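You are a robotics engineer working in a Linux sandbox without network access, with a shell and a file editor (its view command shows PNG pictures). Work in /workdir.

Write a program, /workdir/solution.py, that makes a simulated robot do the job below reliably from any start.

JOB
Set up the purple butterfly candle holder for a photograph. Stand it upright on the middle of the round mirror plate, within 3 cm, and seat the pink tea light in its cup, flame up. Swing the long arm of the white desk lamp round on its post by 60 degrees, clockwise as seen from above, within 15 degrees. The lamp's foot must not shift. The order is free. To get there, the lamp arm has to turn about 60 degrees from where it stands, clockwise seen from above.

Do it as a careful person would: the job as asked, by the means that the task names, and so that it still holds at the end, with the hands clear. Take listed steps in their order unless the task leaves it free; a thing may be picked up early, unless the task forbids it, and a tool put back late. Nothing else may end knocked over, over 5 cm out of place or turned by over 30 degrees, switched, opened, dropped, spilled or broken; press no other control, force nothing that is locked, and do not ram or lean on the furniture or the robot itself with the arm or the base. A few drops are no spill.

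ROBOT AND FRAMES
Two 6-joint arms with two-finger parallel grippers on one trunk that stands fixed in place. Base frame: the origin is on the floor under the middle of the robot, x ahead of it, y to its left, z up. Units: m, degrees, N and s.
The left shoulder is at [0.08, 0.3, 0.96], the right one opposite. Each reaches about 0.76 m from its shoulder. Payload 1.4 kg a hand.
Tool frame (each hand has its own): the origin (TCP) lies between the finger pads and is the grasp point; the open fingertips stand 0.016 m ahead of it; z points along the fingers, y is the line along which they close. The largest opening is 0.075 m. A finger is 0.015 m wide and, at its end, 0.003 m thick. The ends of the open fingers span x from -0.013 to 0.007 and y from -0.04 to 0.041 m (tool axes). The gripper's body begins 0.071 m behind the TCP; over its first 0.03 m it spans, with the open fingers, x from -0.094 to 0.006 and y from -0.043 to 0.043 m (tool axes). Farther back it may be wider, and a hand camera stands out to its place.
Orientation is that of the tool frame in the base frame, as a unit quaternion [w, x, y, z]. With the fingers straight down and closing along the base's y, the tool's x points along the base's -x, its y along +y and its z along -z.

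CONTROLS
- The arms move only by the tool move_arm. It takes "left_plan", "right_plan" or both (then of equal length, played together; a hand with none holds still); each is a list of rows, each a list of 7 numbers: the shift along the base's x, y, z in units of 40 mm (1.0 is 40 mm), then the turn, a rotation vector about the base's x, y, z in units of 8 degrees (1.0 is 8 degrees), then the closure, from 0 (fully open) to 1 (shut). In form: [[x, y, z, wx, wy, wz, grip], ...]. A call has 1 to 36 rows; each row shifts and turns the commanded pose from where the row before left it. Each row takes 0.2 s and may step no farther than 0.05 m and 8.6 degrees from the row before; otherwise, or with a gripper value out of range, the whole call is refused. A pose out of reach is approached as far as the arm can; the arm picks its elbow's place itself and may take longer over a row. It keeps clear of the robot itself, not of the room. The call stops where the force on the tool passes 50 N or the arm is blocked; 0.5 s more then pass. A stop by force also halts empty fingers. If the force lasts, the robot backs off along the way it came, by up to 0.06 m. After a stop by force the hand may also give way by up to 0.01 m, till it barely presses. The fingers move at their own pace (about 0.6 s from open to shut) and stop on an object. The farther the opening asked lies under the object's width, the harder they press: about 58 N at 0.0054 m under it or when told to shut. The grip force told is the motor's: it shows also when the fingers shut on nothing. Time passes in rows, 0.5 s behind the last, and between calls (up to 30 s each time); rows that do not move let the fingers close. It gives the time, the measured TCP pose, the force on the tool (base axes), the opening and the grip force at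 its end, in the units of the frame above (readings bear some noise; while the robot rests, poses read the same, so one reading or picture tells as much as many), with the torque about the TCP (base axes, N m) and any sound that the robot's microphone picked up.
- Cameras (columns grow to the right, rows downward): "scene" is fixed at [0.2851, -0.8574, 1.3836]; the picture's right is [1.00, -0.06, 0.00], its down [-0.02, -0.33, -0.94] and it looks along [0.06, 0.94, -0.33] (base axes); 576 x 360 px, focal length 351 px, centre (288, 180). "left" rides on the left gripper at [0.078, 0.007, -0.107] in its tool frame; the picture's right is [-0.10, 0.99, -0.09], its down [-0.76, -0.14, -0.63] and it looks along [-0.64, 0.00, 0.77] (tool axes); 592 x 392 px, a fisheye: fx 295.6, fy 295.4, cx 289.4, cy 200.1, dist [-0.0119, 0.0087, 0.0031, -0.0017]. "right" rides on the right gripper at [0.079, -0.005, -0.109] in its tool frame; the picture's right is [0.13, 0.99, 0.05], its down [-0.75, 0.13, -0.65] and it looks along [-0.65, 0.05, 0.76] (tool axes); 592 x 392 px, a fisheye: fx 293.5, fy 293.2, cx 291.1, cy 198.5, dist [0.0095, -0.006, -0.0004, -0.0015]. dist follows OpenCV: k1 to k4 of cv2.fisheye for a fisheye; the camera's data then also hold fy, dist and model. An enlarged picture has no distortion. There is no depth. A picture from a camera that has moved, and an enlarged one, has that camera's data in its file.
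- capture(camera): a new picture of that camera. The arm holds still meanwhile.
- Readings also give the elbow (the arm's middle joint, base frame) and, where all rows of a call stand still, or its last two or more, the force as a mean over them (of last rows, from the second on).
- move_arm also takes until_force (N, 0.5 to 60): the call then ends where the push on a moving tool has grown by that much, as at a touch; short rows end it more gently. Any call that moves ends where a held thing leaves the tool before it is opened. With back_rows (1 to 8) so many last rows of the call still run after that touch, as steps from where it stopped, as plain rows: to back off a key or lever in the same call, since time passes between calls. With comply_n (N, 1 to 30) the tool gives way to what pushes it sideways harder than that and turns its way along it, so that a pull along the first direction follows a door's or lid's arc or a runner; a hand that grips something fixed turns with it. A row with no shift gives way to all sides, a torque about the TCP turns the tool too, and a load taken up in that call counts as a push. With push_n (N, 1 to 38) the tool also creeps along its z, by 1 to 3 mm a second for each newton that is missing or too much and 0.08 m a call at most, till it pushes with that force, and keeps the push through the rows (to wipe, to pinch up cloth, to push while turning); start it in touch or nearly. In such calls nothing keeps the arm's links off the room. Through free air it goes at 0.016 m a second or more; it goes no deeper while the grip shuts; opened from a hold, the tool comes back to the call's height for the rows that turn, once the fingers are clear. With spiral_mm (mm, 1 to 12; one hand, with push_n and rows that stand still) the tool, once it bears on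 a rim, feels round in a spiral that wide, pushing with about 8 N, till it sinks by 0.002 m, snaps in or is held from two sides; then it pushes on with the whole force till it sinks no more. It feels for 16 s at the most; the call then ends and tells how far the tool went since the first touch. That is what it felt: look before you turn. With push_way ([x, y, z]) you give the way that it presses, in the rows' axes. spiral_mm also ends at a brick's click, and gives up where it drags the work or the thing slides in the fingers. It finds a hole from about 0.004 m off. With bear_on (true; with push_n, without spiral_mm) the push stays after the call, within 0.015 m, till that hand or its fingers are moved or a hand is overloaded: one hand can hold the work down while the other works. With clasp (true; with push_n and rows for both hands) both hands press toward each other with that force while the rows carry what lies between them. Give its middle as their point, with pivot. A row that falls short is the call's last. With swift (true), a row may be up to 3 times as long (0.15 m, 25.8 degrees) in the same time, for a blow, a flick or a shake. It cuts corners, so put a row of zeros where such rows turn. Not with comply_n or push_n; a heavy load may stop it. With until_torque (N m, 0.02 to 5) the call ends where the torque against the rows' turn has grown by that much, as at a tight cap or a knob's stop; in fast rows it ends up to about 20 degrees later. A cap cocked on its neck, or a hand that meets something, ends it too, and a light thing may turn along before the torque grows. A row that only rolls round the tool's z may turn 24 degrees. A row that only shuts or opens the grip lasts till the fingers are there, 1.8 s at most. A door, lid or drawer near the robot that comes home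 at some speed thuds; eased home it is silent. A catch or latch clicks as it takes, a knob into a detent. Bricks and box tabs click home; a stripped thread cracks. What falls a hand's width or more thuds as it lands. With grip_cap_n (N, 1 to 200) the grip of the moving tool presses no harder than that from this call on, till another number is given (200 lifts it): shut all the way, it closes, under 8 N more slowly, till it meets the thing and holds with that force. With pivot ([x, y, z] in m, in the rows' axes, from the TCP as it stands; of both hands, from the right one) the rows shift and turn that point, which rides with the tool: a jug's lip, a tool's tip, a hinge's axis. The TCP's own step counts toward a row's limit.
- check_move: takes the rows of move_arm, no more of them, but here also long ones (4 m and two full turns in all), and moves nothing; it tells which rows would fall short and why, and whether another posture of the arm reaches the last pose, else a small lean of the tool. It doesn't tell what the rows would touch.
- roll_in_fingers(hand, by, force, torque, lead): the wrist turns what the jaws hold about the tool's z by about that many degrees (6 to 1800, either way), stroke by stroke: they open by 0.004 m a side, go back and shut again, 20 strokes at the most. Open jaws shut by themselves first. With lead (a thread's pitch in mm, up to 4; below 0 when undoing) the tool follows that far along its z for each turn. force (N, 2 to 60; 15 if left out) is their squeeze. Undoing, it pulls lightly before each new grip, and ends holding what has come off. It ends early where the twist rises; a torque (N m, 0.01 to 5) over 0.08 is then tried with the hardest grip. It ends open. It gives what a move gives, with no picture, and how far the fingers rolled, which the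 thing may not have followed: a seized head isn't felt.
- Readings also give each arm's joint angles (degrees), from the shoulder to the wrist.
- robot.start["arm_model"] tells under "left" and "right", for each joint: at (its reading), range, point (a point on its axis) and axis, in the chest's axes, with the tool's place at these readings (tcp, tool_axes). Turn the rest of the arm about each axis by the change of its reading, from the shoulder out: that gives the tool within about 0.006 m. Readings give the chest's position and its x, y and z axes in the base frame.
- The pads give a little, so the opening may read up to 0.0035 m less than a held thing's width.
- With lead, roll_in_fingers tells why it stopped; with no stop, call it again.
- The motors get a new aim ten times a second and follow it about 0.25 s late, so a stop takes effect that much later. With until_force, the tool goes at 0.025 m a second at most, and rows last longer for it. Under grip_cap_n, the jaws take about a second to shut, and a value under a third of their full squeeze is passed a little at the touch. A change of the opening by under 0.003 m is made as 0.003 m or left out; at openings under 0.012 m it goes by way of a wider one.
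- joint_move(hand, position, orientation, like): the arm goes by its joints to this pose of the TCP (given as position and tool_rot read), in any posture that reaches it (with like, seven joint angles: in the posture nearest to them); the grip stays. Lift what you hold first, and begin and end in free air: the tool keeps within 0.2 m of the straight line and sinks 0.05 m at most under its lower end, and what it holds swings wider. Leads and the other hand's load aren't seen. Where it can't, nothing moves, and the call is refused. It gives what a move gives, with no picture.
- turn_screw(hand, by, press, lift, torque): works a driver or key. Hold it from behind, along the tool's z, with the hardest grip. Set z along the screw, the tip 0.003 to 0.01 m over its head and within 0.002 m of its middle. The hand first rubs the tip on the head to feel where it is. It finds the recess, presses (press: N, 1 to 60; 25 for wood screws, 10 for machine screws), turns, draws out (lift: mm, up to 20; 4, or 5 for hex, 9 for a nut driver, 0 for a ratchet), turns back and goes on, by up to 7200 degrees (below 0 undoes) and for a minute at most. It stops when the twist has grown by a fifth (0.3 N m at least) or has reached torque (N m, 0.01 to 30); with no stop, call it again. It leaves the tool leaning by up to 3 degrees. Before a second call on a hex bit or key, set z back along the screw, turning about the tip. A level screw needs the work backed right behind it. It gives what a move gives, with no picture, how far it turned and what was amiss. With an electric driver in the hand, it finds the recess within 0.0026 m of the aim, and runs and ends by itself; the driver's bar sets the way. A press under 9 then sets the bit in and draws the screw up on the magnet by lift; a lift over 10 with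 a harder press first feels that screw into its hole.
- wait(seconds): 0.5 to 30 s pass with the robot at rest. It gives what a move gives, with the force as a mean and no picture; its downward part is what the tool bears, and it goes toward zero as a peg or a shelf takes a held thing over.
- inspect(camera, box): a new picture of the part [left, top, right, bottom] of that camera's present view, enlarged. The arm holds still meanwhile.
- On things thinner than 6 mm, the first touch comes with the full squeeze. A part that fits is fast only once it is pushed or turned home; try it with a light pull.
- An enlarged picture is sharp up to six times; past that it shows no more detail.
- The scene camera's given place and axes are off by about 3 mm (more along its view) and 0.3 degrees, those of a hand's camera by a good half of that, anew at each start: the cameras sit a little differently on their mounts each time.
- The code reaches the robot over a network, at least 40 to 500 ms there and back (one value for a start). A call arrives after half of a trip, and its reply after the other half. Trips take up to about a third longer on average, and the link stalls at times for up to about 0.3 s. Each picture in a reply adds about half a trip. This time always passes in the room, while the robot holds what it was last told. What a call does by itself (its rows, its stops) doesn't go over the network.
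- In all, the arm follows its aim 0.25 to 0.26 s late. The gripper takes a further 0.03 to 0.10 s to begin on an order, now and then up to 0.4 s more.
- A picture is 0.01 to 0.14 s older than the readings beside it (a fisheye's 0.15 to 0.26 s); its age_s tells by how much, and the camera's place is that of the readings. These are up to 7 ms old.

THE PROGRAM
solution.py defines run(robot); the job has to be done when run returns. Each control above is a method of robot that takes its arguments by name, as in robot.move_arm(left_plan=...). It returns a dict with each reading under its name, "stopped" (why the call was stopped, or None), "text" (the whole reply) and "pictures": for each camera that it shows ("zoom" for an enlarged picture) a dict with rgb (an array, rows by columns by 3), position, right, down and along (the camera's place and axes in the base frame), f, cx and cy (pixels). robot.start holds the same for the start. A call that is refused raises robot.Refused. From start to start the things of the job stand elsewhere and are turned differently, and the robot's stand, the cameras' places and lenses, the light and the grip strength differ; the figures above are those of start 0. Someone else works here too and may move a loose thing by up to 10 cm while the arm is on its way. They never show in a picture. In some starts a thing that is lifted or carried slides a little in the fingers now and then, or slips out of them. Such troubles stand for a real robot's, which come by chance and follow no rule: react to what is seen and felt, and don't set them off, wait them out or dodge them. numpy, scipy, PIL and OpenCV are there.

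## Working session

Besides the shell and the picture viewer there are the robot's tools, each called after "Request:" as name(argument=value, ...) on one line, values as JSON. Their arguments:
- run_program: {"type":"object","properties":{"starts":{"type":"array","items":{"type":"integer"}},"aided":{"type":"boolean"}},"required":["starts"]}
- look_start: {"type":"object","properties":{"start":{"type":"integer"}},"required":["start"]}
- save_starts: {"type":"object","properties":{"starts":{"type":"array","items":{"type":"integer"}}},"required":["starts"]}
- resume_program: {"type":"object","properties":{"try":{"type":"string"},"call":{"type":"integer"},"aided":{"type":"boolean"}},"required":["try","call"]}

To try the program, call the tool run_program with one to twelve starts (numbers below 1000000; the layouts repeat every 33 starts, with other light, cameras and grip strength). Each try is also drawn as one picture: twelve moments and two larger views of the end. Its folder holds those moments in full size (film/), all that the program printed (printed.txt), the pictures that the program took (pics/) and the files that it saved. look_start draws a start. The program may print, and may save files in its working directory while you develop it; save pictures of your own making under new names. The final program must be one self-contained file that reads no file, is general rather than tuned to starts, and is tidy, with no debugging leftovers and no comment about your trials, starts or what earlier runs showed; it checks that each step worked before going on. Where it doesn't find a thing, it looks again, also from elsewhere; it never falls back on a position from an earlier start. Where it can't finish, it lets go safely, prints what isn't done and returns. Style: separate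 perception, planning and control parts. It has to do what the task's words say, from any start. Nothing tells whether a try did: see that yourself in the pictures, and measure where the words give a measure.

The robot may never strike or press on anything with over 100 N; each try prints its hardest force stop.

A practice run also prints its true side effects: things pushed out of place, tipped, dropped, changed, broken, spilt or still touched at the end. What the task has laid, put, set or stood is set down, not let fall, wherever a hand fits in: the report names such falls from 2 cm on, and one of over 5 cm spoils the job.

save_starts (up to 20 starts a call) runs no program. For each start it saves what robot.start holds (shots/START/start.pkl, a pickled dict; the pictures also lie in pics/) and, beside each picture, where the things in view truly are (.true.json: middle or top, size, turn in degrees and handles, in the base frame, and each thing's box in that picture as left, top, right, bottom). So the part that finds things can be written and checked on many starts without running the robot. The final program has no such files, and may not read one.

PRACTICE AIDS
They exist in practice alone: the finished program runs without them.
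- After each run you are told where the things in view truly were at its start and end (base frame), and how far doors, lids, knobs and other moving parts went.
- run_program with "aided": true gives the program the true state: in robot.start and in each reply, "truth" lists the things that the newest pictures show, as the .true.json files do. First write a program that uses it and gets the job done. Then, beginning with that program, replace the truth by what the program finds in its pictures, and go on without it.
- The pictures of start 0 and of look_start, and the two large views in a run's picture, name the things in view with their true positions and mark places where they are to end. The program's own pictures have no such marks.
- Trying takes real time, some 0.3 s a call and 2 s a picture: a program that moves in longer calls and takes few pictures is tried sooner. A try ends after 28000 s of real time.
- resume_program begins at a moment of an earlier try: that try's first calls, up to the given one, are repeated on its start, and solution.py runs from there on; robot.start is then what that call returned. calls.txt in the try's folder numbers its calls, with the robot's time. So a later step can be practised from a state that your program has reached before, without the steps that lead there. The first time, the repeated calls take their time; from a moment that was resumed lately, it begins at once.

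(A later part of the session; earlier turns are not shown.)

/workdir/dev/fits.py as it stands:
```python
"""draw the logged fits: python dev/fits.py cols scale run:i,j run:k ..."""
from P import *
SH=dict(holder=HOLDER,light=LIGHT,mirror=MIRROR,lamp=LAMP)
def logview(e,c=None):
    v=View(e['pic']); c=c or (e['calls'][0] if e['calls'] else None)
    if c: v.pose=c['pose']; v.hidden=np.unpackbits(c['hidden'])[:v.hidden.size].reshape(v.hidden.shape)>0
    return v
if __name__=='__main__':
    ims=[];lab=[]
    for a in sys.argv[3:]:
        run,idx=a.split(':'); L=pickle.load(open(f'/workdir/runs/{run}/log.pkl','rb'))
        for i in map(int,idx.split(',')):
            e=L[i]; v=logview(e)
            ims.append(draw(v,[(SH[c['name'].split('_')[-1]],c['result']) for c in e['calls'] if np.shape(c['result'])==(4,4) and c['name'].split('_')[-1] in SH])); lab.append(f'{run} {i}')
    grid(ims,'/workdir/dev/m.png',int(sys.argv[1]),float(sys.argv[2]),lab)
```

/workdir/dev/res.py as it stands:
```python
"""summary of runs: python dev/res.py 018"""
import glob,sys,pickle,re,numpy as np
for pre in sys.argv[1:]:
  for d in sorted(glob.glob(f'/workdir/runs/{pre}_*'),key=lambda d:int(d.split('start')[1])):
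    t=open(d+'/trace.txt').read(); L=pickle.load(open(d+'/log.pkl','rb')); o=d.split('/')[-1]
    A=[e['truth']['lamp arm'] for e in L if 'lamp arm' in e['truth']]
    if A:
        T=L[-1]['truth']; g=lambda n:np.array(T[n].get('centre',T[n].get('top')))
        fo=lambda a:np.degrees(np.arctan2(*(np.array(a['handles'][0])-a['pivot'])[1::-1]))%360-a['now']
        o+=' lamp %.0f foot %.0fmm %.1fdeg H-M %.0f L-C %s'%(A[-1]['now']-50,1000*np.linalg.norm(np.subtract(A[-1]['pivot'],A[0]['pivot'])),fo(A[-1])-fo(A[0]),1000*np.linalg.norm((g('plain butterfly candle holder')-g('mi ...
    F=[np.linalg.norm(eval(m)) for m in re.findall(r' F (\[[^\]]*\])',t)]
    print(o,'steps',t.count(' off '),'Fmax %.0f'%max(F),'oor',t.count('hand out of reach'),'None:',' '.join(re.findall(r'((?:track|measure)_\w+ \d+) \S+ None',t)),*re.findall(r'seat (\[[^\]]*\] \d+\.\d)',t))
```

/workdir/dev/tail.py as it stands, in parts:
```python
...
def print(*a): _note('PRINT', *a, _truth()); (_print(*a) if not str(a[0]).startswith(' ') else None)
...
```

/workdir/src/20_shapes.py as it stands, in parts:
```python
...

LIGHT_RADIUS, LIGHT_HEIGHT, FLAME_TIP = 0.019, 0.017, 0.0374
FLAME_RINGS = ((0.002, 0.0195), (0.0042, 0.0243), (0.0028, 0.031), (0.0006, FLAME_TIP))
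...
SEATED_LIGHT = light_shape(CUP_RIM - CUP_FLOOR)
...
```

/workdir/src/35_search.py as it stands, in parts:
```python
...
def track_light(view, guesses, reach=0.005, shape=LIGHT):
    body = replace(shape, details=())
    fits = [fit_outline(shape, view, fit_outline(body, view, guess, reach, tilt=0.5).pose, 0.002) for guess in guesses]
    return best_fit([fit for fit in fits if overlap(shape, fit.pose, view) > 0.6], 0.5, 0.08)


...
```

Request:
run_program(starts=[0,1,2,3,4,5,7,8], aided=true)

```text
start 0: the program ran to its end; ended at 218 s after 157 calls; force stops 0; side effects: none; picture: runs/018_start0/film.png
truly, at the start (base frame, m): plain butterfly candle holder middle [0.249, -0.064, 0.812], turned -92.0 degrees; mirror candle plate top [0.293, 0.089, 0.761], turned -100.0 degrees; pink battery tea light middle [0.235, 0.336, 0.777], turned -122.0 degrees; plain holder cup top [0.257, -0.064, 0.762], turned -84.0 degrees; lamp arm middle [0.7, 0.011, 1.17], turned to 50.0 degrees (shut -60.0, open 60.0); hot glue stick middle [0.537, 0.25, 0.871], turned 3.0 degrees; glue gun switch middle [0.557, 0.251, 0.891], slid to 0.0 (shut 0.0, open 0.007); hot glue stick middle [0.436, 0.419, 0.762], turned 90.0 degrees; cordless glue gun middle [0.595, 0.253, 0.824], turned 3.0 degrees; glue gun trigger middle [0.577, 0.252, 0.836], slid to -0.0 (shut 0.0, open 0.008); hot glue stick middle [0.445, 0.477, 0.762], turned 111.0 degrees; silicone glue mat middle [0.59, 0.289, 0.759], turned -94.0 degrees; glue stick tray middle [0.457, 0.094, 0.767], turned -59.0 degrees; hot glue stick middle [0.469, 0.096, 0.764], turned -59.0 degrees; hot glue stick middle [0.457, 0.092, 0.764], turned -59.0 degrees; hot glue stick middle [0.445,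 0.087, 0.764], turned -59.0 degrees
truly, at the end (base frame, m): plain butterfly candle holder middle [0.287, 0.099, 0.815], turned -62.0 degrees; mirror candle plate top [0.292, 0.091, 0.761], turned -99.0 degrees; pink battery tea light middle [0.295, 0.103, 0.784], turned -89.0 degrees; plain holder cup top [0.294, 0.103, 0.765], turned -54.0 degrees; lamp arm middle [0.661, 0.227, 1.17], turned to -8.7 degrees (shut -60.0, open 60.0); hot glue stick middle [0.436, 0.419, 0.762], turned 90.0 degrees; hot glue stick middle [0.537, 0.25, 0.871], turned 3.0 degrees; mirror candle plate middle [0.292, 0.091, 0.76], turned -99.0 degrees; hot glue stick middle [0.445, 0.477, 0.762], turned 111.0 degrees; glue gun trigger middle [0.577, 0.252, 0.836], slid to -0.0 (shut 0.0, open 0.008); cordless glue gun middle [0.595, 0.253, 0.824], turned 3.0 degrees; hot glue stick middle [0.445, 0.087, 0.764], turned -59.0 degrees; glue stick tray middle [0.457, 0.094, 0.767], turned -59.0 degrees; hot glue stick middle [0.457, 0.092, 0.764], turned -59.0 degrees; hot glue stick middle [0.469, 0.096, 0.764], turned -59.0 degrees; silicone glue mat middle [0.59, 0.289, 0.759], turned -94.0 degrees
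truly, parts that move: lamp arm turns from -60 (shut) to 60 (open) degrees: 50 at the start, -8.7 to 50 on the way, -8.7 at the end; glue gun switch slides from 0 (shut) to 7 (open) mm: 0 at the start, 0 to 0 on the way, 0 at the end; glue gun trigger slides from 0 (shut) to 8 (open) mm: -0 at the start, -0 to -0 on the way, -0 at the end
Not done: set()

start 1: the program ran to its end; ended at 345 s after 263 calls; force stops 0; side effects: glue gun tipped; glue gun was pushed out of place; picture: runs/018_start1/film.png
truly, at the start (base frame, m): plain butterfly candle holder middle [0.374, -0.095, 0.818], turned -76.0 degrees; mirror candle plate top [0.334, 0.031, 0.767], turned -31.0 degrees; pink battery tea light middle [0.372, 0.256, 0.783], turned 102.0 degrees; plain holder cup top [0.382, -0.093, 0.768], turned -68.0 degrees; lamp arm middle [0.69, -0.082, 1.176], turned to 50.0 degrees (shut -60.0, open 60.0); hot glue stick middle [0.431, 0.352, 0.769], turned 118.0 degrees; hot glue stick middle [0.468, 0.165, 0.877], turned 5.0 degrees; glue gun switch middle [0.488, 0.166, 0.897], slid to 0.0 (shut 0.0, open 0.007); glue gun trigger middle [0.508, 0.168, 0.842], slid to -0.0 (shut 0.0, open 0.008); cordless glue gun middle [0.526, 0.169, 0.83], turned 5.0 degrees; hot glue stick middle [0.503, 0.405, 0.768], turned 120.0 degrees; silicone glue mat middle [0.52, 0.205, 0.765], turned -93.0 degrees; glue gun charger cord middle [0.638, -0.158, 0.773]; mirror candle plate middle [0.334, 0.031, 0.766], turned -31.0 degrees; hot glue stick middle [0.445, -0.02, 0.77], turned -73.0 degrees; hot glue stick middle [0.457, -0.019, 0.77], turned -73.0 degrees
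truly, at the end (base frame, m): plain butterfly candle holder middle [0.334, 0.032, 0.821], turned -104.0 degrees; mirror candle plate top [0.334, 0.031, 0.767], turned -31.0 degrees; pink battery tea light middle [0.342, 0.029, 0.79], turned 16.0 degrees; plain holder cup top [0.342, 0.03, 0.771], turned -96.0 degrees; lamp arm middle [0.665, 0.142, 1.176], turned to -10.5 degrees (shut -60.0, open 60.0); hot glue stick middle [0.431, 0.36, 0.769], turned 109.0 degrees; hot glue stick middle [0.458, 0.3, 0.782], turned 5.0 degrees; cordless glue gun middle [0.519, 0.258, 0.785], turned 5.0 degrees; glue gun trigger middle [0.5, 0.268, 0.784], slid to -0.0 (shut 0.0, open 0.008); hot glue stick middle [0.503, 0.405, 0.768], turned 120.0 degrees; silicone glue mat middle [0.52, 0.205, 0.765], turned -93.0 degrees; mirror candle plate middle [0.334, 0.031, 0.766], turned -31.0 degrees; hot glue stick middle [0.445, -0.02, 0.77], turned -73.0 degrees; jewelled butterfly candle holder middle [0.545, 0.556, 0.783], turned 151.0 degrees
truly, parts that move: lamp arm turns from -60 (shut) to 60 (open) degrees: 50 at the start, -10.5 to 50 on the way, -10.5 at the end; glue gun switch slides from 0 (shut) to 7 (open) mm: 0 at the start, 0 to 0 on the way, 0 at the end; glue gun trigger slides from 0 (shut) to 8 (open) mm: -0 at the start, -0 to -0 on the way, -0 at the end
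Setback: the light isn't where it was.
Setback: the light has slipped.
Not done: set()

start 2: the program ran to its end; ended at 456 s after 287 calls; force stops 0; side effects: none; picture: runs/018_start2/film.png
truly, at the start (base frame, m): plain butterfly candle holder middle [0.356, -0.243, 0.815], turned -99.0 degrees; mirror candle plate top [0.388, 0.13, 0.764], turned 161.0 degrees; pink battery tea light middle [0.437, 0.251, 0.78], turned -93.0 degrees; plain holder cup top [0.364, -0.245, 0.765], turned -91.0 degrees; lamp arm middle [0.749, -0.121, 1.173], turned to 50.0 degrees (shut -60.0, open 60.0); mirror candle plate middle [0.388, 0.13, 0.763], turned 161.0 degrees; hot glue stick middle [0.577, 0.316, 0.766], turned 116.0 degrees; hot glue stick middle [0.612, 0.146, 0.874], turned 19.0 degrees; glue gun switch middle [0.631, 0.153, 0.894], slid to 0.0 (shut 0.0, open 0.007); hot glue stick middle [0.65, 0.312, 0.766], turned 82.0 degrees; cordless glue gun middle [0.667, 0.165, 0.827], turned 19.0 degrees; glue gun trigger middle [0.649, 0.159, 0.839], slid to -0.0 (shut 0.0, open 0.008); silicone glue mat middle [0.652, 0.198, 0.762], turned -79.0 degrees; hot glue stick middle [0.495, 0.008, 0.767], turned -136.0 degrees; hot glue stick middle [0.508, -0.011, 0.767], turned -136.0 degrees; hot glue stick middle [0.501, -0.001, 0.767], turned -136.0 degrees
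truly, at the end (base frame, m): plain butterfly candle holder middle [0.389, 0.129, 0.818], turned -105.0 degrees; mirror candle plate top [0.388, 0.129, 0.764], turned 161.0 degrees; pink battery tea light middle [0.397, 0.126, 0.787], turned -172.0 degrees; plain holder cup top [0.396, 0.127, 0.768], turned -97.0 degrees; lamp arm middle [0.743, 0.088, 1.173], turned to -5.8 degrees (shut -60.0, open 60.0); mirror candle plate middle [0.388, 0.129, 0.763], turned 161.0 degrees; hot glue stick middle [0.577, 0.316, 0.766], turned 116.0 degrees; hot glue stick middle [0.612, 0.146, 0.874], turned 19.0 degrees
truly, parts that move: lamp arm turns from -60 (shut) to 60 (open) degrees: 50 at the start, -5.8 to 50 on the way, -5.8 at the end; glue gun switch slides from 0 (shut) to 7 (open) mm: 0 at the start, 0 to 0 on the way, 0 at the end; glue gun trigger slides from 0 (shut) to 8 (open) mm: -0 at the start, -0 to -0 on the way, -0 at the end
Not done: set()

start 3: the program ran to its end; ended at 200 s after 122 calls; force stops 0; side effects: none; picture: runs/018_start3/film.png
truly, at the start (base frame, m): plain butterfly candle holder middle [0.46, 0.102, 0.815], turned -58.0 degrees; mirror candle plate top [0.29, 0.302, 0.764], turned -119.0 degrees; pink battery tea light middle [0.212, 0.389, 0.78], turned -99.0 degrees; plain holder cup top [0.467, 0.107, 0.765], turned -50.0 degrees; lamp arm middle [0.666, 0.385, 1.173], turned to 50.0 degrees (shut -60.0, open 60.0); hot glue stick middle [0.426, 0.268, 0.767], turned -61.0 degrees; glue stick tray middle [0.437, 0.274, 0.77], turned -61.0 degrees; hot glue stick middle [0.438, 0.272, 0.767], turned -61.0 degrees; hot glue stick middle [0.45, 0.276, 0.767], turned -61.0 degrees; hot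 glue stick middle [0.391, 0.463, 0.874], turned 67.0 degrees; mirror candle plate middle [0.29, 0.302, 0.763], turned -119.0 degrees; glue gun charger middle [0.532, 0.293, 0.772], turned -37.0 degrees; glue gun switch middle [0.399, 0.482, 0.894], slid to 0.0 (shut 0.0, open 0.007); cordless glue gun middle [0.414, 0.517, 0.827], turned 67.0 degrees; silicone glue mat middle [0.379, 0.527, 0.762], turned -31.0 degrees; glue gun charger cord middle [0.667, 0.268, 0.77]
truly, at the end (base frame, m): plain butterfly candle holder middle [0.294, 0.305, 0.818], turned -104.0 degrees; mirror candle plate top [0.29, 0.301, 0.764], turned -119.0 degrees; pink battery tea light middle [0.212, 0.389, 0.78], turned -99.0 degrees; plain holder cup top [0.302, 0.303, 0.768], turned -96.0 degrees; lamp arm middle [0.506, 0.543, 1.173], turned to -10.2 degrees (shut -60.0, open 60.0); hot glue stick middle [0.391, 0.463, 0.874], turned 67.0 degrees; glue gun switch middle [0.399, 0.482, 0.894], slid to 0.0 (shut 0.0, open 0.007); mirror candle plate middle [0.29, 0.301, 0.763], turned -119.0 degrees; glue gun trigger middle [0.407, 0.499, 0.839], slid to -0.0 (shut 0.0, open 0.008); cordless glue gun middle [0.414, 0.517, 0.827], turned 67.0 degrees; hot glue stick middle [0.426, 0.268, 0.767], turned -61.0 degrees; glue stick tray middle [0.437, 0.274, 0.77], turned -61.0 degrees; hot glue stick middle [0.438, 0.272, 0.767], turned -61.0 degrees; hot glue stick middle [0.45, 0.276, 0.767], turned -61.0 degrees; silicone glue mat middle [0.379, 0.527, 0.762], turned -31.0 degrees; hot glue stick middle [0.209, 0.586, 0.765], turned 168.0 degrees
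truly, parts that move: lamp arm turns from -60 (shut) to 60 (open) degrees: 50 at the start, -10.2 to 50 on the way, -10.2 at the end; glue gun switch slides from 0 (shut) to 7 (open) mm: 0 at the start, 0 to 0 on the way, 0 at the end; glue gun trigger slides from 0 (shut) to 8 (open) mm: -0 at the start, -0 to -0 on the way, -0 at the end
Setback: the light is out of reach.
Setback: the fingers missed the light.
Setback: the fingers missed the light.
Setback: the light isn't where it was.
Not done: {'light'}

start 4: the program ran to its end; ended at 192 s after 119 calls; force stops 0; side effects: none; picture: runs/018_start4/film.png
truly, at the start (base frame, m): plain butterfly candle holder middle [0.416, -0.138, 0.822], turned -79.0 degrees; mirror candle plate top [0.371, 0.011, 0.771], turned 128.0 degrees; pink battery tea light middle [0.482, 0.201, 0.787], turned 173.0 degrees; plain holder cup top [0.424, -0.137, 0.772], turned -71.0 degrees; lamp arm middle [0.725, -0.159, 1.18], turned to 50.0 degrees (shut -60.0, open 60.0); hot glue stick middle [0.525, 0.284, 0.772], turned 113.0 degrees; hot glue stick middle [0.602, 0.293, 0.773], turned 122.0 degrees; hot glue stick middle [0.592, 0.123, 0.881], turned -8.0 degrees; glue gun switch middle [0.612, 0.121, 0.901], slid to 0.0 (shut 0.0, open 0.007); hot glue stick middle [0.513, -0.06, 0.774], turned -99.0 degrees; hot glue stick middle [0.525, -0.064, 0.774], turned -99.0 degrees; glue stick tray middle [0.527, -0.062, 0.778], turned -99.0 degrees; hot glue stick middle [0.538, -0.068, 0.774], turned -99.0 degrees; glue gun charger cord middle [0.663, -0.225, 0.777]; cordless glue gun middle [0.649, 0.116, 0.834], turned -8.0 degrees; glue gun trigger middle [0.631, 0.118, 0.846], slid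 to -0.0 (shut 0.0, open 0.008)
truly, at the end (base frame, m): plain butterfly candle holder middle [0.367, 0.017, 0.825], turned -83.0 degrees; mirror candle plate top [0.371, 0.011, 0.771], turned 128.0 degrees; pink battery tea light middle [0.375, 0.017, 0.794], turned 143.0 degrees; plain holder cup top [0.375, 0.018, 0.775], turned -75.0 degrees; lamp arm middle [0.724, 0.059, 1.18], turned to -8.3 degrees (shut -60.0, open 60.0); hot glue stick middle [0.525, 0.284, 0.772], turned 113.0 degrees; mirror candle plate middle [0.371, 0.011, 0.77], turned 128.0 degrees; hot glue stick middle [0.592, 0.123, 0.881], turned -8.0 degrees; hot glue stick middle [0.602, 0.293, 0.773], turned 122.0 degrees; hot glue stick middle [0.513, -0.06, 0.774], turned -99.0 degrees
truly, parts that move: lamp arm turns from -60 (shut) to 60 (open) degrees: 50 at the start, -8.3 to 50 on the way, -8.3 at the end; glue gun switch slides from 0 (shut) to 7 (open) mm: 0 at the start, 0 to 0 on the way, 0 at the end; glue gun trigger slides from 0 (shut) to 8 (open) mm: -0 at the start, -0 to -0 on the way, -0 at the end; spray paint button slides from 0 (shut) to 2 (open) mm: -0 at the start, -0 to -0 on the way, -0 at the end
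Setback: the light isn't where it was.
Not done: set()

start 5: the program ran to its end; ended at 168 s after 99 calls; force stops 0; side effects: none; picture: runs/018_start5/film.png
truly, at the start (base frame, m): plain butterfly candle holder middle [0.356, -0.222, 0.819], turned -75.0 degrees; mirror candle plate top [0.318, 0.044, 0.768], turned 43.0 degrees; pink battery tea light middle [0.389, 0.337, 0.784], turned 83.0 degrees; plain holder cup top [0.363, -0.22, 0.769], turned -67.0 degrees; lamp arm middle [0.729, -0.083, 1.177], turned to 50.0 degrees (shut -60.0, open 60.0); hot glue stick middle [0.468, 0.374, 0.769], turned 77.0 degrees; hot glue stick middle [0.535, 0.321, 0.77], turned 140.0 degrees; hot glue stick middle [0.548, 0.165, 0.878], turned 21.0 degrees; glue gun switch middle [0.567, 0.172, 0.898], slid to 0.0 (shut 0.0, open 0.007); cordless glue gun middle [0.603, 0.186, 0.831], turned 21.0 degrees; glue gun trigger middle [0.585, 0.179, 0.843], slid to -0.0 (shut 0.0, open 0.008); silicone glue mat middle [0.586, 0.219, 0.766], turned -77.0 degrees; mirror candle plate middle [0.318, 0.044, 0.767], turned 43.0 degrees; hot glue stick middle [0.497, -0.024, 0.771], turned -102.0 degrees; hot glue stick middle [0.485, -0.02, 0.771], turned -102.0 degrees; hot glue stick middle [0.474, -0.015, 0.771], turned -102.0 degrees
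truly, at the end (base frame, m): plain butterfly candle holder middle [0.317, 0.052, 0.822], turned -86.0 degrees; mirror candle plate top [0.318, 0.044, 0.768], turned 43.0 degrees; pink battery tea light middle [0.326, 0.052, 0.791], turned 51.0 degrees; plain holder cup top [0.325, 0.053, 0.772], turned -78.0 degrees; lamp arm middle [0.704, 0.136, 1.177], turned to -9.2 degrees (shut -60.0, open 60.0); hot glue stick middle [0.468, 0.374, 0.769], turned 77.0 degrees; hot glue stick middle [0.548, 0.165, 0.878], turned 21.0 degrees; hot glue stick middle [0.535, 0.321, 0.77], turned 140.0 degrees; mirror candle plate middle [0.318, 0.044, 0.767], turned 43.0 degrees; cordless glue gun middle [0.603, 0.186, 0.831], turned 21.0 degrees; silicone glue mat middle [0.586, 0.219, 0.766], turned -77.0 degrees
truly, parts that move: lamp arm turns from -60 (shut) to 60 (open) degrees: 50 at the start, -9.2 to 50 on the way, -9.2 at the end; glue gun switch slides from 0 (shut) to 7 (open) mm: 0 at the start, 0 to 0 on the way, 0 at the end; glue gun trigger slides from 0 (shut) to 8 (open) mm: -0 at the start, -0 to -0 on the way, -0 at the end; spray paint button slides from 0 (shut) to 2 (open) mm: -0 at the start, -0 to -0 on the way, -0 at the end
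Not done: set()

start 7: the program ran to its end; ended at 449 s after 358 calls; force stops 0; side effects: none; picture: runs/018_start7/film.png
truly, at the start (base frame, m): plain butterfly candle holder middle [0.263, -0.187, 0.814], turned -88.0 degrees; mirror candle plate top [0.348, -0.01, 0.764], turned -134.0 degrees; pink battery tea light middle [0.345, 0.21, 0.779], turned 34.0 degrees; plain holder cup top [0.271, -0.187, 0.765], turned -80.0 degrees; lamp arm middle [0.698, -0.17, 1.173], turned to 50.0 degrees (shut -60.0, open 60.0); hot glue stick middle [0.513, 0.279, 0.765], turned 150.0 degrees; hot glue stick middle [0.526, 0.315, 0.764], turned 130.0 degrees; glue gun charger middle [0.542, -0.145, 0.771], turned -41.0 degrees; hot glue stick middle [0.473, -0.086, 0.766], turned -108.0 degrees; hot glue stick middle [0.467, -0.083, 0.766], turned -108.0 degrees; hot glue stick middle [0.453, -0.076, 0.766], turned -109.0 degrees; glue stick tray middle [0.466, -0.078, 0.769], turned -113.0 degrees; glue gun charger cord middle [0.642, -0.24, 0.77]; hot glue stick middle [0.569, 0.09, 0.874], turned 28.0 degrees; glue gun switch middle [0.587, 0.099, 0.894], slid to 0.0 (shut 0.0, open 0.007); silicone glue mat middle [0.6, 0.147, 0.762], turned -69.0 degrees
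truly, at the end (base frame, m): plain butterfly candle holder middle [0.346, -0.01, 0.817], turned -91.0 degrees; mirror candle plate top [0.348, -0.01, 0.764], turned -134.0 degrees; pink battery tea light middle [0.353, -0.01, 0.786], turned -28.0 degrees; plain holder cup top [0.354, -0.01, 0.768], turned -83.0 degrees; lamp arm middle [0.689, 0.045, 1.173], turned to -7.7 degrees (shut -60.0, open 60.0); hot glue stick middle [0.513, 0.279, 0.765], turned 150.0 degrees; hot glue stick middle [0.526, 0.315, 0.764], turned 130.0 degrees; hot glue stick middle [0.453, -0.076, 0.766], turned -109.0 degrees; hot glue stick middle [0.467, -0.083, 0.766], turned -108.0 degrees; hot glue stick middle [0.473, -0.086, 0.766], turned -108.0 degrees; glue stick tray middle [0.466, -0.078, 0.769], turned -113.0 degrees; mirror candle plate middle [0.348, -0.01, 0.762], turned -134.0 degrees; glue gun charger middle [0.542, -0.145, 0.771], turned -41.0 degrees; hot glue stick middle [0.569, 0.09, 0.874], turned 28.0 degrees
truly, parts that move: lamp arm turns from -60 (shut) to 60 (open) degrees: 50 at the start, -7.7 to 50 on the way, -7.7 at the end; glue gun switch slides from 0 (shut) to 7 (open) mm: 0 at the start, 0 to 0 on the way, 0 at the end; glue gun trigger slides from 0 (shut) to 8 (open) mm: -0 at the start, -0 to -0 on the way, -0 at the end; spray paint button slides from 0 (shut) to 2 (open) mm: -0 at the start, -0 to -0 on the way, -0 at the end
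Setback: the tea light doesn't go into the cup.
Not done: set()

start 8: the program ran to its end; ended at 172 s after 114 calls; force stops 0; side effects: none; picture: runs/018_start8/film.png
truly, at the start (base frame, m): plain butterfly candle holder middle [0.388, -0.08, 0.81], turned -87.0 degrees; mirror candle plate top [0.255, -0.028, 0.76], turned 40.0 degrees; pink battery tea light middle [0.243, 0.256, 0.775], turned 170.0 degrees; plain holder cup top [0.396, -0.079, 0.761], turned -79.0 degrees; lamp arm middle [0.695, -0.042, 1.169], turned to 50.0 degrees (shut -60.0, open 60.0); hot glue stick middle [0.428, 0.202, 0.869], turned 2.0 degrees; glue gun trigger middle [0.468, 0.203, 0.834], slid to -0.0 (shut 0.0, open 0.008); cordless glue gun middle [0.486, 0.204, 0.822], turned 2.0 degrees; silicone glue mat middle [0.482, 0.24, 0.757], turned -96.0 degrees; hot glue stick middle [0.501, 0.368, 0.761], turned 132.0 degrees; hot glue stick middle [0.548, 0.381, 0.761], turned 138.0 degrees; hot glue stick middle [0.468, 0.013, 0.762], turned -87.0 degrees; glue stick tray middle [0.481, 0.013, 0.766], turned -87.0 degrees; hot glue stick middle [0.48, 0.011, 0.762], turned -87.0 degrees; glue gun charger cord middle [0.639, -0.119, 0.765]; hot glue stick middle [0.492, 0.01, 0.762], turned -87.0 degrees
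truly, at the end (base frame, m): plain butterfly candle holder middle [0.252, -0.02, 0.813], turned -75.0 degrees; mirror candle plate top [0.255, -0.028, 0.76], turned 40.0 degrees; pink battery tea light middle [0.26, -0.018, 0.782], turned 126.0 degrees; plain holder cup top [0.26, -0.018, 0.764], turned -67.0 degrees; lamp arm middle [0.666, 0.183, 1.169], turned to -11.0 degrees (shut -60.0, open 60.0); hot glue stick middle [0.428, 0.202, 0.869], turned 2.0 degrees; glue gun switch middle [0.448, 0.202, 0.89], slid to 0.0 (shut 0.0, open 0.007); glue gun trigger middle [0.468, 0.203, 0.834], slid to -0.0 (shut 0.0, open 0.008); cordless glue gun middle [0.486, 0.204, 0.822], turned 2.0 degrees; hot glue stick middle [0.501, 0.368, 0.761], turned 132.0 degrees; silicone glue mat middle [0.482, 0.24, 0.757], turned -96.0 degrees; mirror candle plate middle [0.255, -0.028, 0.758], turned 40.0 degrees; hot glue stick middle [0.548, 0.381, 0.761], turned 138.0 degrees
truly, parts that move: lamp arm turns from -60 (shut) to 60 (open) degrees: 50 at the start, -11 to 50 on the way, -11 at the end; glue gun trigger slides from 0 (shut) to 8 (open) mm: -0 at the start, -0 to -0 on the way, -0 at the end; glue gun switch slides from 0 (shut) to 7 (open) mm: 0 at the start, 0 to 0 on the way, 0 at the end
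Not done: set()
```

```bash
cd /workdir && python dev/res.py 018
```

```text
018_start0 lamp -59 foot 0mm -0.1deg H-M 9 L-C [ 1.  0. 19.] steps 30 Fmax 13 oor 0 None: track_light 22 [ 1.  -0.6 -1. ] 0.4
018_start1 lamp -60 foot 0mm 0.3deg H-M 1 L-C [ 0. -1. 19.] steps 38 Fmax 12 oor 0 None: track_light 22 track_light 25 track_light 34 [ 1.5 -1.1 -3.2] 1.8 [ 1.2 -0.9 -3.5] 0.4
018_start2 lamp -56 foot 0mm 0.2deg H-M 1 L-C [ 1. -1. 19.] steps 57 Fmax 13 oor 0 None: track_light 22 track_light 37 [ 0.4  0.  -0.2] 0.4 [ 0.2 -0.5 -0.5] 0.2
018_start3 lamp -60 foot 0mm 0.2deg H-M 4 L-C [-89.  87.  12.] steps 0 Fmax 10 oor 14 None: track_light 19 track_light 42
018_start4 lamp -58 foot 0mm 0.0deg H-M 7 L-C [ 0. -1. 19.] steps 6 Fmax 13 oor 0 None: track_light 22 track_light 25 [ 0.7 -1.3 -2.2] 1.0
018_start5 lamp -59 foot 0mm 0.1deg H-M 8 L-C [ 1. -1. 19.] steps 6 Fmax 10 oor 0 None: track_light 22 [ 1.2 -0.2 -1.4] 0.9
018_start7 lamp -58 foot 0mm -0.1deg H-M 2 L-C [-1.  0. 18.] steps 68 Fmax 13 oor 0 None: track_mirror 20 track_light 24 track_light 39 [-0.4  1.  -1.2] 0.6 [ 1.5  0.1 -2.3] 1.1
018_start8 lamp -61 foot 0mm 0.0deg H-M 9 L-C [ 0.  0. 18.] steps 11 Fmax 13 oor 0 None: track_light 24 [-0.  -1.1  0.9] 2.3
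```

```bash
cd /workdir && cat > dev/ins.py <<'E'
import sys,re,numpy as np
run=sys.argv[1]; a,b=(int(x) for x in sys.argv[2:4]) if len(sys.argv)>3 else (0,999); n=0; mv=''
for l in open(f'/workdir/runs/{run}/trace.txt'):
    l=re.sub(r'\s+',' ',l).replace('[ ','[').replace(' ]',']')
    m=re.search(r'(\S+) \d+ (\[[^\]]*\]) F (\[[^\]]*\])',l)
    if m: mv=m.group(2)+' F'+str(np.round(eval(m.group(3))).astype(int).tolist())+(' ' if 'lower_into' in m.group(1) else ' START')
    m=re.search(r'pic (\d+)',l)
    if m: pic=m.group(1)
    if ' off ' in l:
        n+=1
        if a<=n<=b: print(pic,re.sub(r' len \S+','',l[l.index('off')+4:]).replace('TRUE','T').replace('tilt ','t'),mv)
E
python dev/ins.py 018_start7 1 26; echo; python dev/ins.py 018_start2 1 24; echo;  python dev/ins.py 018_start0 1 20
```

```text
48 [-2.8 1.9 15.8] free 6.8 slid 0.3 sup 0.73 T [-4. 1. 17.4] t0  [346. 2.7 821.] F[-4, 4, 1] START
49 [4.1 -3.6 11.9] free 6.8 slid 0.2 sup 0.74 T [3. -4. 12.4] t2  [352.2 -2.1 816.1] F[0, 1, 1] 
50 [-3.4 1.9 2.7] free 6.8 slid 0.3 sup 0.70 T [-4. 1. 3.4] t1  [345.1 3. 807.2] F[-2, 3, -1] 
51 [0.9 -0.8 3.] free 6.8 slid 0.4 sup 0.66 T [-1. -1. 3.4] t2  [348.8 0.5 807.3] F[-2, 3, 2] 
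52 [2.2 -1.7 1.9] free 6.8 slid 0.5 sup 0.67 T [0. -2. 2.4] t3  [350.2 0.4 806.] F[1, -1, 2] 
53 [-0.7 0.6 0.6] free 6.8 slid 0.4 sup 0.68 T [-2. 0. 1.4] t2  [347.8 2.4 804.9] F[-2, 2, 1] 
54 [1.5 -0.7 -1.5] free 6.8 slid 0.1 sup 0.68 T [0. -1. -0.6] t3  [350.1 1.6 802.6] F[1, -1, 1] 
55 [1. 1. -2.8] free 6.8 slid 1.0 sup 0.69 T [-2. 0. -1.6] t3  [348.9 2.9 801.5] F[0, 1, 1] 
56 [0.3 0.5 -2.6] free 6.8 slid 0.4 sup 0.67 T [-2. 0. -1.6] t3  [348.1 2.1 801.6] F[0, 0, 2] 
57 [0.3 0.6 -4.8] free 6.8 slid 0.4 sup 0.74 T [-2. 0. -3.6] t3  [347.8 2. 799.3] F[0, 0, 2] 
58 [0.6 0.2 -4.8] free 6.8 slid 0.6 sup 0.76 T [-1. 0. -4.6] t4  [349. 0.1 798.7] F[1, 0, 1] 
59 [0.7 -0.4 -5.3] free 6.8 slid 0.3 sup 0.67 T [-1. 0. -4.6] t5  [350.3 -3.7 798.1] F[3, -1, 4] 
60 [0.7 -0.5 -5.] free 6.8 slid 0.3 sup 0.77 T [-1. 1. -3.6] t6  [350.7 -5.9 798.1] F[4, -1, 3] 
61 [0.7 -0.4 -4.3] free 6.8 slid 0.4 sup 0.64 T [-2. 2. -3.6] t7  [351.2 -7.6 798.1] F[4, -1, 6] 
62 [0.5 -0.3 -4.] free 6.8 slid 0.4 sup 0.76 T [-2. 1. -3.6] t8  [351.2 -8.6 798.] F[3, 0, 7] 
63 [0.5 -0.5 -3.8] free 6.8 slid 0.3 sup 0.74 T [-2. 2. -3.6] t9  [352. -11.2 797.8] F[3, 0, 6] 
64 [0.8 -0.8 -3.2] free 6.8 slid 0.3 sup 0.76 T [-3. 2. -2.6] t11  [353.4 -12.9 797.9] F[3, -2, 7] 
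65 [0.5 -0.5 -3.3] free 6.8 slid 0.2 sup 0.73 T [-3. 2. -2.6] t11  [353.2 -12.9 797.9] F[3, -1, 6] 
66 [1. -0.8 -2.7] free 6.8 slid 0.5 sup 0.73 T [-2. 2. -2.6] t12  [353.9 -14.3 797.8] F[2, -1, 8] 
67 [0.7 -0.8 -3.] free 6.8 slid 0.0 sup 0.73 T [-2. 2. -2.6] t12  [353.8 -14.1 797.7] F[0, 1, 8] 
72 [-2.6 2.2 11.4] free 7.3 slid 0.6 sup 0.71 T [-3. 2. 13.4] t1  [339.6 1.6 817.3] F[-2, 1, 0] START
73 [5.5 -3.9 9.5] free 7.3 slid 0.5 sup 0.75 T [4. -3. 10.4] t2  [346.7 -3.4 814.6] F[2, -1, 0] 
74 [-1.3 1. 3.4] free 7.3 slid 0.5 sup 0.72 T [-2. 1. 4.4] t1  [340.4 1.2 808.7] F[3, -2, 0] 
75 [-0.7 0.9 0.2] free 7.3 slid 0.4 sup 0.70 T [-2. 1. 1.4] t2  [340.8 1.2 805.3] F[0, 0, 0] 
76 [0.4 -0. 0.7] free 7.3 slid 0.2 sup 0.69 T [-1. 0. 1.4] t2  [341.8 0. 805.7] F[2, 0, -1] 
77 [-0.1 0.2 -2.3] free 7.3 slid 0.5 sup 0.72 T [-2. 1. -0.6] t2  [341.2 0.3 802.7] F[2, 0, 1] 

46 [2.1 1.2 16.1] free 8.9 slid 0.8 sup 0.73 T [1. 1. 17.4] t0  [393.2 133.3 826.4] F[7, 0, -1] START
47 [0.8 0.3 10.9] free 8.9 slid 0.2 sup 0.72 T [0. 0. 12.4] t0  [391.7 132.5 821.] F[2, 1, -1] 
48 [2.2 -0.1 7.4] free 8.9 slid 0.2 sup 0.70 T [1. 0. 8.4] t1  [392.7 132.1 817.9] F[3, 0, -1] 
49 [-2.1 -0.3 -0.6] free 8.9 slid 0.3 sup 0.61 T [-3. 0. 1.4] t2  [388.4 132. 809.8] F[2, 0, 0] 
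50 [-0.6 -0.2 -0.7] free 8.9 slid 0.3 sup 0.63 T [-2. 0. 0.4] t2  [389.7 132.1 809.6] F[-1, 0, -2] 
51 [0.9 -0.9 -2.9] free 8.9 slid 0.1 sup 0.60 T [0. -1. -1.6] t3  [391.2 131.4 807.5] F[3, 0, -1] 
52 [-0.6 -0.5 -3.2] free 8.9 slid 0.2 sup 0.63 T [-2. 0. -1.6] t3  [389.8 132.1 807.4] F[6, -1, -2] 
53 [-1. -0.3 -3.8] free 8.9 slid 0.1 sup 0.62 T [-2. 0. -2.6] t3  [389.8 132.4 806.7] F[3, 0, 0] 
54 [-0.9 -0.4 -3.9] free 8.9 slid 0.2 sup 0.65 T [-2. -1. -2.6] t3  [390.3 132.5 806.6] F[2, -1, 0] 
55 [0.3 -0.8 -3.8] free 8.9 slid 0.2 sup 0.62 T [-1. -1. -2.6] t3  [391.5 132.8 806.5] F[0, 0, 0] 
56 [1.4 -0.7 -5.6] free 8.9 slid 0.1 sup 0.61 T [0. -1. -4.6] t4  [392.9 132.2 804.6] F[-1, -1, 1] 
57 [1.1 -0.6 -5.7] free 8.9 slid 0.3 sup 0.59 T [0. 0. -4.6] t5  [392.9 131.7 804.5] F[4, 0, 1] 
58 [1.7 -1. -6.9] free 8.9 slid 0.6 sup 0.63 T [0. 0. -5.6] t5  [393. 131.4 803.3] F[4, -2, 2] 
59 [1.5 -0.8 -7.] free 8.9 slid 0.3 sup 0.61 T [0. -1. -5.6] t6  [392.8 131.3 803.] F[5, 0, 4] 
60 [1.5 -1.2 -6.5] free 8.9 slid 0.6 sup 0.63 T [-1. 0. -5.6] t7  [391.5 130.3 803.1] F[-1, 1, 5] 
61 [1.5 -0.6 -6.7] free 8.9 slid 0.0 sup 0.61 T [-1. 0. -5.6] t7  [391.9 131.3 802.7] F[3, 0, 6] 
62 [1.4 -0.9 -6.] free 8.9 slid 0.2 sup 0.65 T [-1. 0. -4.6] t7  [391.3 129.4 802.9] F[5, -1, 7] 
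63 [1.4 -0.9 -6.] free 8.9 slid 0.3 sup 0.70 T [-1. 0. -4.6] t8  [391.1 129.7 802.8] F[2, -1, 9] 
64 [1.8 -1.1 -5.7] free 8.9 slid 0.5 sup 0.66 T [-1. 0. -4.6] t9  [390.9 129.1 802.9] F[3, 0, 10] 
65 [2.1 -1. -5.5] free 8.9 slid 0.5 sup 0.67 T [-1. 1. -4.6] t10  [390.7 128.8 802.9] F[2, 0, 12] 
70 [-2.9 2.6 10.6] free 9.3 slid 0.2 sup 0.76 T [-3. 2. 12.4] t1  [376. 139.4 821.1] F[4, 0, -1] START
71 [2.3 -1.5 6.1] free 9.3 slid 0.4 sup 0.73 T [2. -2. 8.4] t1  [380.4 135.1 816.7] F[3, 1, -1] 
72 [0.4 -1. 1.5] free 9.3 slid 0.4 sup 0.67 T [-1. -1. 3.4] t1  [378.5 136.6 812.2] F[2, 0, -1] 
73 [0.1 -0.8 1.4] free 9.3 slid 0.5 sup 0.66 T [-1. -1. 3.4] t1  [378.4 137. 811.7] F[2, -1, -1] 

31 [-0.7 -0.6 11.7] free 6.9 slid 0.6 sup 0.74 T [-1. -1. 13.4] t1  [296.9 95. 814.1] F[3, -1, -2] START
32 [-0.9 -1.8 6.9] free 6.9 slid 0.3 sup 0.70 T [-1. -2. 7.4] t1  [297. 94.5 808.9] F[3, -2, -1] 
33 [-1. -1.6 1.6] free 6.9 slid 0.6 sup 0.69 T [-1. -2. 3.4] t2  [297.5 95.4 803.7] F[0, -1, -1] 
34 [0.7 -1.1 1.4] free 6.9 slid 0.4 sup 0.71 T [0. -1. 3.4] t2  [298.9 96.2 803.5] F[1, 0, -1] 
35 [1.4 0.7 0.7] free 6.9 slid 0.5 sup 0.70 T [1. 1. 2.4] t2  [299.6 97.8 802.6] F[2, -1, 1] 
36 [0.6 0.9 0.8] free 6.9 slid 0.3 sup 0.70 T [0. 1. 1.4] t2  [298.7 97.5 802.6] F[2, -1, -1] 
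37 [0.6 1.1 0.8] free 6.9 slid 0.4 sup 0.71 T [0. 1. 1.4] t2  [297.8 97.1 802.7] F[2, 0, -1] 
38 [0.7 1.1 0.8] free 6.9 slid 0.4 sup 0.70 T [0. 1. 1.4] t2  [297.9 97.1 802.7] F[2, 0, 0] 
39 [-0.1 0.3 0.5] free 6.9 slid 0.6 sup 0.67 T [0. 0. 1.4] t2  [296.8 96.4 802.5] F[-1, 0, -1] 
40 [1.4 -1.6 -0.5] free 6.9 slid 0.4 sup 0.67 T [1. -1. 0.4] t2  [298.4 94.2 801.4] F[2, -2, 0] 
41 [-1. -0.2 -1.8] free 6.9 slid 0.2 sup 0.67 T [-2. 0. -0.6] t2  [296.1 95.9 800.1] F[2, -1, 0] 
42 [-0.6 -0.5 -3.8] free 6.9 slid 0.4 sup 0.62 T [-1. 0. -2.6] t2  [296.8 96. 797.9] F[1, -1, 1] 
43 [-0.7 -0.9 -5.] free 6.9 slid 0.6 sup 0.67 T [-1. 0. -3.6] t3  [296.3 95. 796.7] F[5, -2, 0] 
44 [-0.5 -0.5 -4.9] free 6.9 slid 0.4 sup 0.72 T [-1. 0. -3.6] t4  [296.7 94.6 796.3] F[3, -2, 2] 
45 [-0.3 -0.7 -5.1] free 6.9 slid 0.2 sup 0.71 T [-2. 1. -3.6] t5  [296.4 94.1 796.] F[3, -2, 3] 
46 [-0.5 -0.8 -5.3] free 6.9 slid 0.5 sup 0.68 T [-2. 0. -3.6] t5  [296.7 93.5 795.7] F[2, -2, 5] 
47 [-0.3 -0.5 -5.] free 6.9 slid 0.4 sup 0.73 T [-2. 1. -3.6] t6  [297.8 93.7 795.4] F[2, -2, 6] 
48 [-0. -0.7 -4.8] free 6.9 slid 0.2 sup 0.71 T [-2. 1. -3.6] t7  [297.8 92.9 795.6] F[3, -1, 10] 
49 [-0.3 -1.1 -4.9] free 6.9 slid 0.5 sup 0.70 T [-2. 1. -3.6] t8  [297.5 90.8 795.3] F[2, 0, 10] 
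50 [-0. -0.7 -4.5] free 6.9 slid 0.5 sup 0.73 T [-2. 2. -3.6] t9  [297.9 89.4 795.4] F[2, -1, 11] 
```

```bash
cd /workdir && sed -i 's/FLAME_TIP = 0.019, 0.017/FLAME_TIP = 0.01875, 0.017/' src/20_shapes.py && cd dev && python - <<'E'
from fits import *
for d in sorted(glob.glob('/workdir/runs/01[78]_*')):
    L=pickle.load(open(d+'/log.pkl','rb')); o=[]
    for i,e in enumerate(L):
        for c in e['calls']:
            if c['name']=='track_light' and 'review' in e['tag'] and c['result'] is not None:
                f=track_light(logview(e,c),c['args'][0],shape=SEATED_LIGHT); T=e['truth']
                o.append((i,None if f is None else ((1000*(f.pose-c['args'][0][0])[:3,3]).round(1),round(f.support,2),round(f.length,2)),(1000*(np.array(T['pink battery tea light']['centre'])-T['plain holder cup']['top']))))
    print(d[-10:],*o)
E
cd ..; python dev/tr.py 018_start1 | grep -v "lower_into\| off \|nudge" | awk '$1>125' | cut -c1-170 | head -70
```

```text
017_start0
017_start6 (57, (array([-1.6,  0.8,  2.3]), 0.68, 0.15), array([ 0.,  1., 19.]))
017_start9 (46, (array([-0.8, -1.3,  1.9]), 0.72, 0.16), array([ 0., -1., 19.]))
018_start0 (68, (array([ 0.1, -1.1,  2. ]), 0.79, 0.18), array([ 1.,  0., 19.]))
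018_start1 (96, (array([ 1.4, -0.7, -3.7]), 0.65, 0.15), array([ 0.,  0., 19.])) (107, (array([-0.8, -0.2,  1. ]), 0.73, 0.17), array([ 0., -1., 19.]))
018_start2 (114, (array([-0.3, -1. ,  3. ]), 0.72, 0.16), array([ 1.,  0., 19.])) (125, (array([-1. , -0.1,  2.3]), 0.73, 0.17), array([ 1., -1., 19.]))
018_start3
018_start4 (47, (array([-0.6, -1.5,  1.1]), 0.76, 0.17), array([ 0., -1., 19.]))
018_start5 (40, (array([ 0.1, -0.2,  1.5]), 0.76, 0.17), array([ 1., -1., 19.]))
018_start7 (139, (array([-1.1,  0.4,  1.5]), 0.65, 0.15), array([-1.,  1., 18.])) (152, (array([-0.4, -0. ,  1.8]), 0.76, 0.17), array([-1.,  0., 18.]))
018_start8 (47, (array([-1.1, -1. ,  4. ]), 0.68, 0.15), array([ 0.,  0., 18.]))
 127 #72 l holding>set_opening 3 [369. 245.3 906.5] w57
 129 #73 l holding 8 [372.3 253.4 809.5] w57
 129 #74 pic 25 l holding>locate TRUE L [336 299 783] y95.0 t0
 129 track_light 25 0.1s None
 130 #75 l holding>holds 1 [372.3 253.4 809.5] w57
 131 #76 l holding>set_opening 3 [371.5 253.4 809.] w52
 134 #77 l holding 11 [374.1 237.7 934.1] w52
 134 PRINT Setback: the light isn't where it was. TRUE [-1. 271. -20.6] tilt 0
 138 #78 l survey>travel 18 [252. 177.5 997.5] w52
 141 #79 r survey>travel 12 [235.1 -171.8 1003.1] w57
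 141 find_holder 26 0.3s [323.3 27.6 765.2] yaw -14.2 tilt 1.4 sup 0.69 len 0.38
 141 find_mirror 26 0.5s [331.4 30. 762.8] yaw 0.0 tilt 0.5 sup 0.98 len 0.34
 141 find_light 26 0.1s [340.6 298.7 760.8] yaw 0.0 tilt 0.2 sup 0.77 len 0.20
 141 find_holder 27 0.3s [349. 21. 768.7] yaw -13.1 tilt 1.1 sup 0.83 len 0.30
 141 find_mirror 27 0.6s [352.9 21. 765.8] yaw 0.0 tilt 0.9 sup 0.82 len 0.32
 141 find_light 27 0.1s [378.2 300.2 756.5] yaw -0.0 tilt 1.4 sup 0.72 len 0.19
 141 find_mat [520. 190. 765.4] yaw 84.0 tilt 0.0
 141 spot_lamp 28 0.7s [884. 26. 765.4] yaw 156.0 tilt 0.0
 141 measure_lamp 29 1.2s [872.6 42.4 769.2] yaw 156.5 tilt 0.1 sup 0.87 len 1.74
 141 plan_light left lean -2 yaws 60 -14 hover 0 cost 6.8 goal [335.2 25.5 768.4] yaw -14.1 tilt 0.0
 149 #84 r approach>hover>park>travel 12 [235. -331.9 1000.1] w57
 152 #85 l approach>hover>travel 11 [326.9 284.8 922.2] w52
 152 find_light 30 0.2s [337.9 299.5 757.4] yaw -0.0 tilt 3.7 sup 0.80 len 0.21
 152 track_light 31 0.2s [336.7 297.8 764.5] yaw -0.0 tilt 1.3 sup 0.87 len 0.23
 153 #88 l holding>set_opening 3 [326.9 284.7 922.2] w58
 156 #89 l holding 9 [330.7 297.9 809.5] w58
 156 track_light 32 0.1s [339.8 296.3 763.9] yaw -0.0 tilt 0.8 sup 0.90 len 0.24
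 158 #91 l holding 6 [334.2 298.7 789.2] w58
 164 #96 l holding>set_opening 3 [334. 298.1 785.7] w36
 165 #97 l holding>holds 1 [334. 298.1 785.7] w36
 166 #98 l holding>settle 4 [331.4 297.4 817.7] w36
 167 #100 pic 33 l holding>check_hold TRUE L [335 299 819] y95.0 t1
 167 track_light 33 0.1s [339.8 296.4 799.3] yaw -0.2 tilt 1.8 sup 0.87 len 0.21
 175 #101 l insert>carry>travel 36 [374.7 43.5 825.5] w36
 177 #102 l insert>carry>travel 7 [382.2 20.4 826.7] w36
 177 #103 pic 34 l insert>check_hold TRUE H [337  -5 821] y-40.0 t0 TRUE L [383  19 820] y21.0 t1
 177 track_light 34 0.1s None
 178 #104 l holding>holds 1 [382.1 20.5 826.5] w36
 186 #105 l holding>carry>travel 33 [330.5 296.4 824.5] w36
 187 #106 l holding>settle 4 [335.9 297.9 788.5] w36
 189 #108 l holding>set_opening 3 [333.1 297.6 785.5] w52
 192 #109 l holding 11 [321.9 286.4 906.8] w52
 192 PRINT Setback: the light has slipped. TRUE [-3. 277. -20.6] tilt 0
 195 #110 l survey>travel 11 [252.4 175.2 1001.7] w52
 198 #111 r survey>travel 12 [237.3 -173.7 998.4] w57
 198 #112 pic 35 l survey>view TRUE H [329  22 821] y-13.0 t0 TRUE L [334 297 783] y94.0 t0 TRUE G [519 258 785] y5.0 t94
 198 find_holder 35 0.3s [327.5 19.1 765.9] yaw -15.1 tilt 0.7 sup 0.69 len 0.38
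 198 find_mirror 35 0.7s [333. 30.2 763.6] yaw 0.0 tilt 0.4 sup 0.96 len 0.33
 198 find_light 35 0.1s [342.9 298.5 758.1] yaw 0.0 tilt 0.6 sup 0.81 len 0.21
 198 find_holder 36 0.3s [346.6 11.9 769.5] yaw -13.4 tilt 1.4 sup 0.74 len 0.27
 198 find_mirror 36 0.7s [352.9 21.2 765.] yaw 0.0 tilt 1.1 sup 0.84 len 0.33
 198 find_light 36 0.1s [377.7 298.7 756.7] yaw -0.0 tilt 1.9 sup 0.71 len 0.18
 198 find_mat [520. 190. 766.1] yaw 84.0 tilt 0.0
 198 spot_lamp 37 0.4s [878. 32. 766.1] yaw 156.0 tilt 0.0
 198 measure_lamp 38 0.8s [872.5 42.5 769.2] yaw 156.5 tilt 0.1 sup 0.86 len 1.74
 198 plan_light left lean -8 yaws 60 -15 hover 0 cost 6.9 goal [336.5 17.1 769.] yaw -15.1 tilt 0.0
 205 #116 r approach>hover>park>travel 12 [237.3 -332.2 1001.4] w57
 208 #117 l approach>hover>travel 11 [326.1 282.8 922.3] w52
 208 find_light 39 0.1s [337.9 298.6 757.2] yaw 0.0 tilt 2.7 sup 0.77 len 0.20
 208 track_light 40 0.1s [336.3 296.7 764.4] yaw -0.0 tilt 1.3 sup 0.83 len 0.22
 210 #120 l holding>set_opening 3 [326.2 283. 922.2] w58
 212 #121 l holding 9 [331.6 298.9 807.7] w58
 212 track_light 41 0.1s [337.8 295.4 763.2] yaw -0.1 tilt 1.2 sup 0.85 len 0.22
 214 #123 l holding 6 [331.3 293.5 789.7] w58
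 221 #128 l holding>set_opening 3 [330.9 296.3 784.2] w36
 221 #129 l holding>holds 1 [330.9 296.3 784.2] w36
 223 #130 l holding>settle 4 [327.6 296.6 815.5] w36
 224 #132 pic 42 l holding>check_hold TRUE L [334 298 819] y94.0 t2
 224 track_light 42 0.1s [339. 298.1 799.9] yaw -0.1 tilt 2.4 sup 0.79 len 0.19
 232 #133 l insert>carry>travel 36 [407.1 19.1 813.4] w36
```

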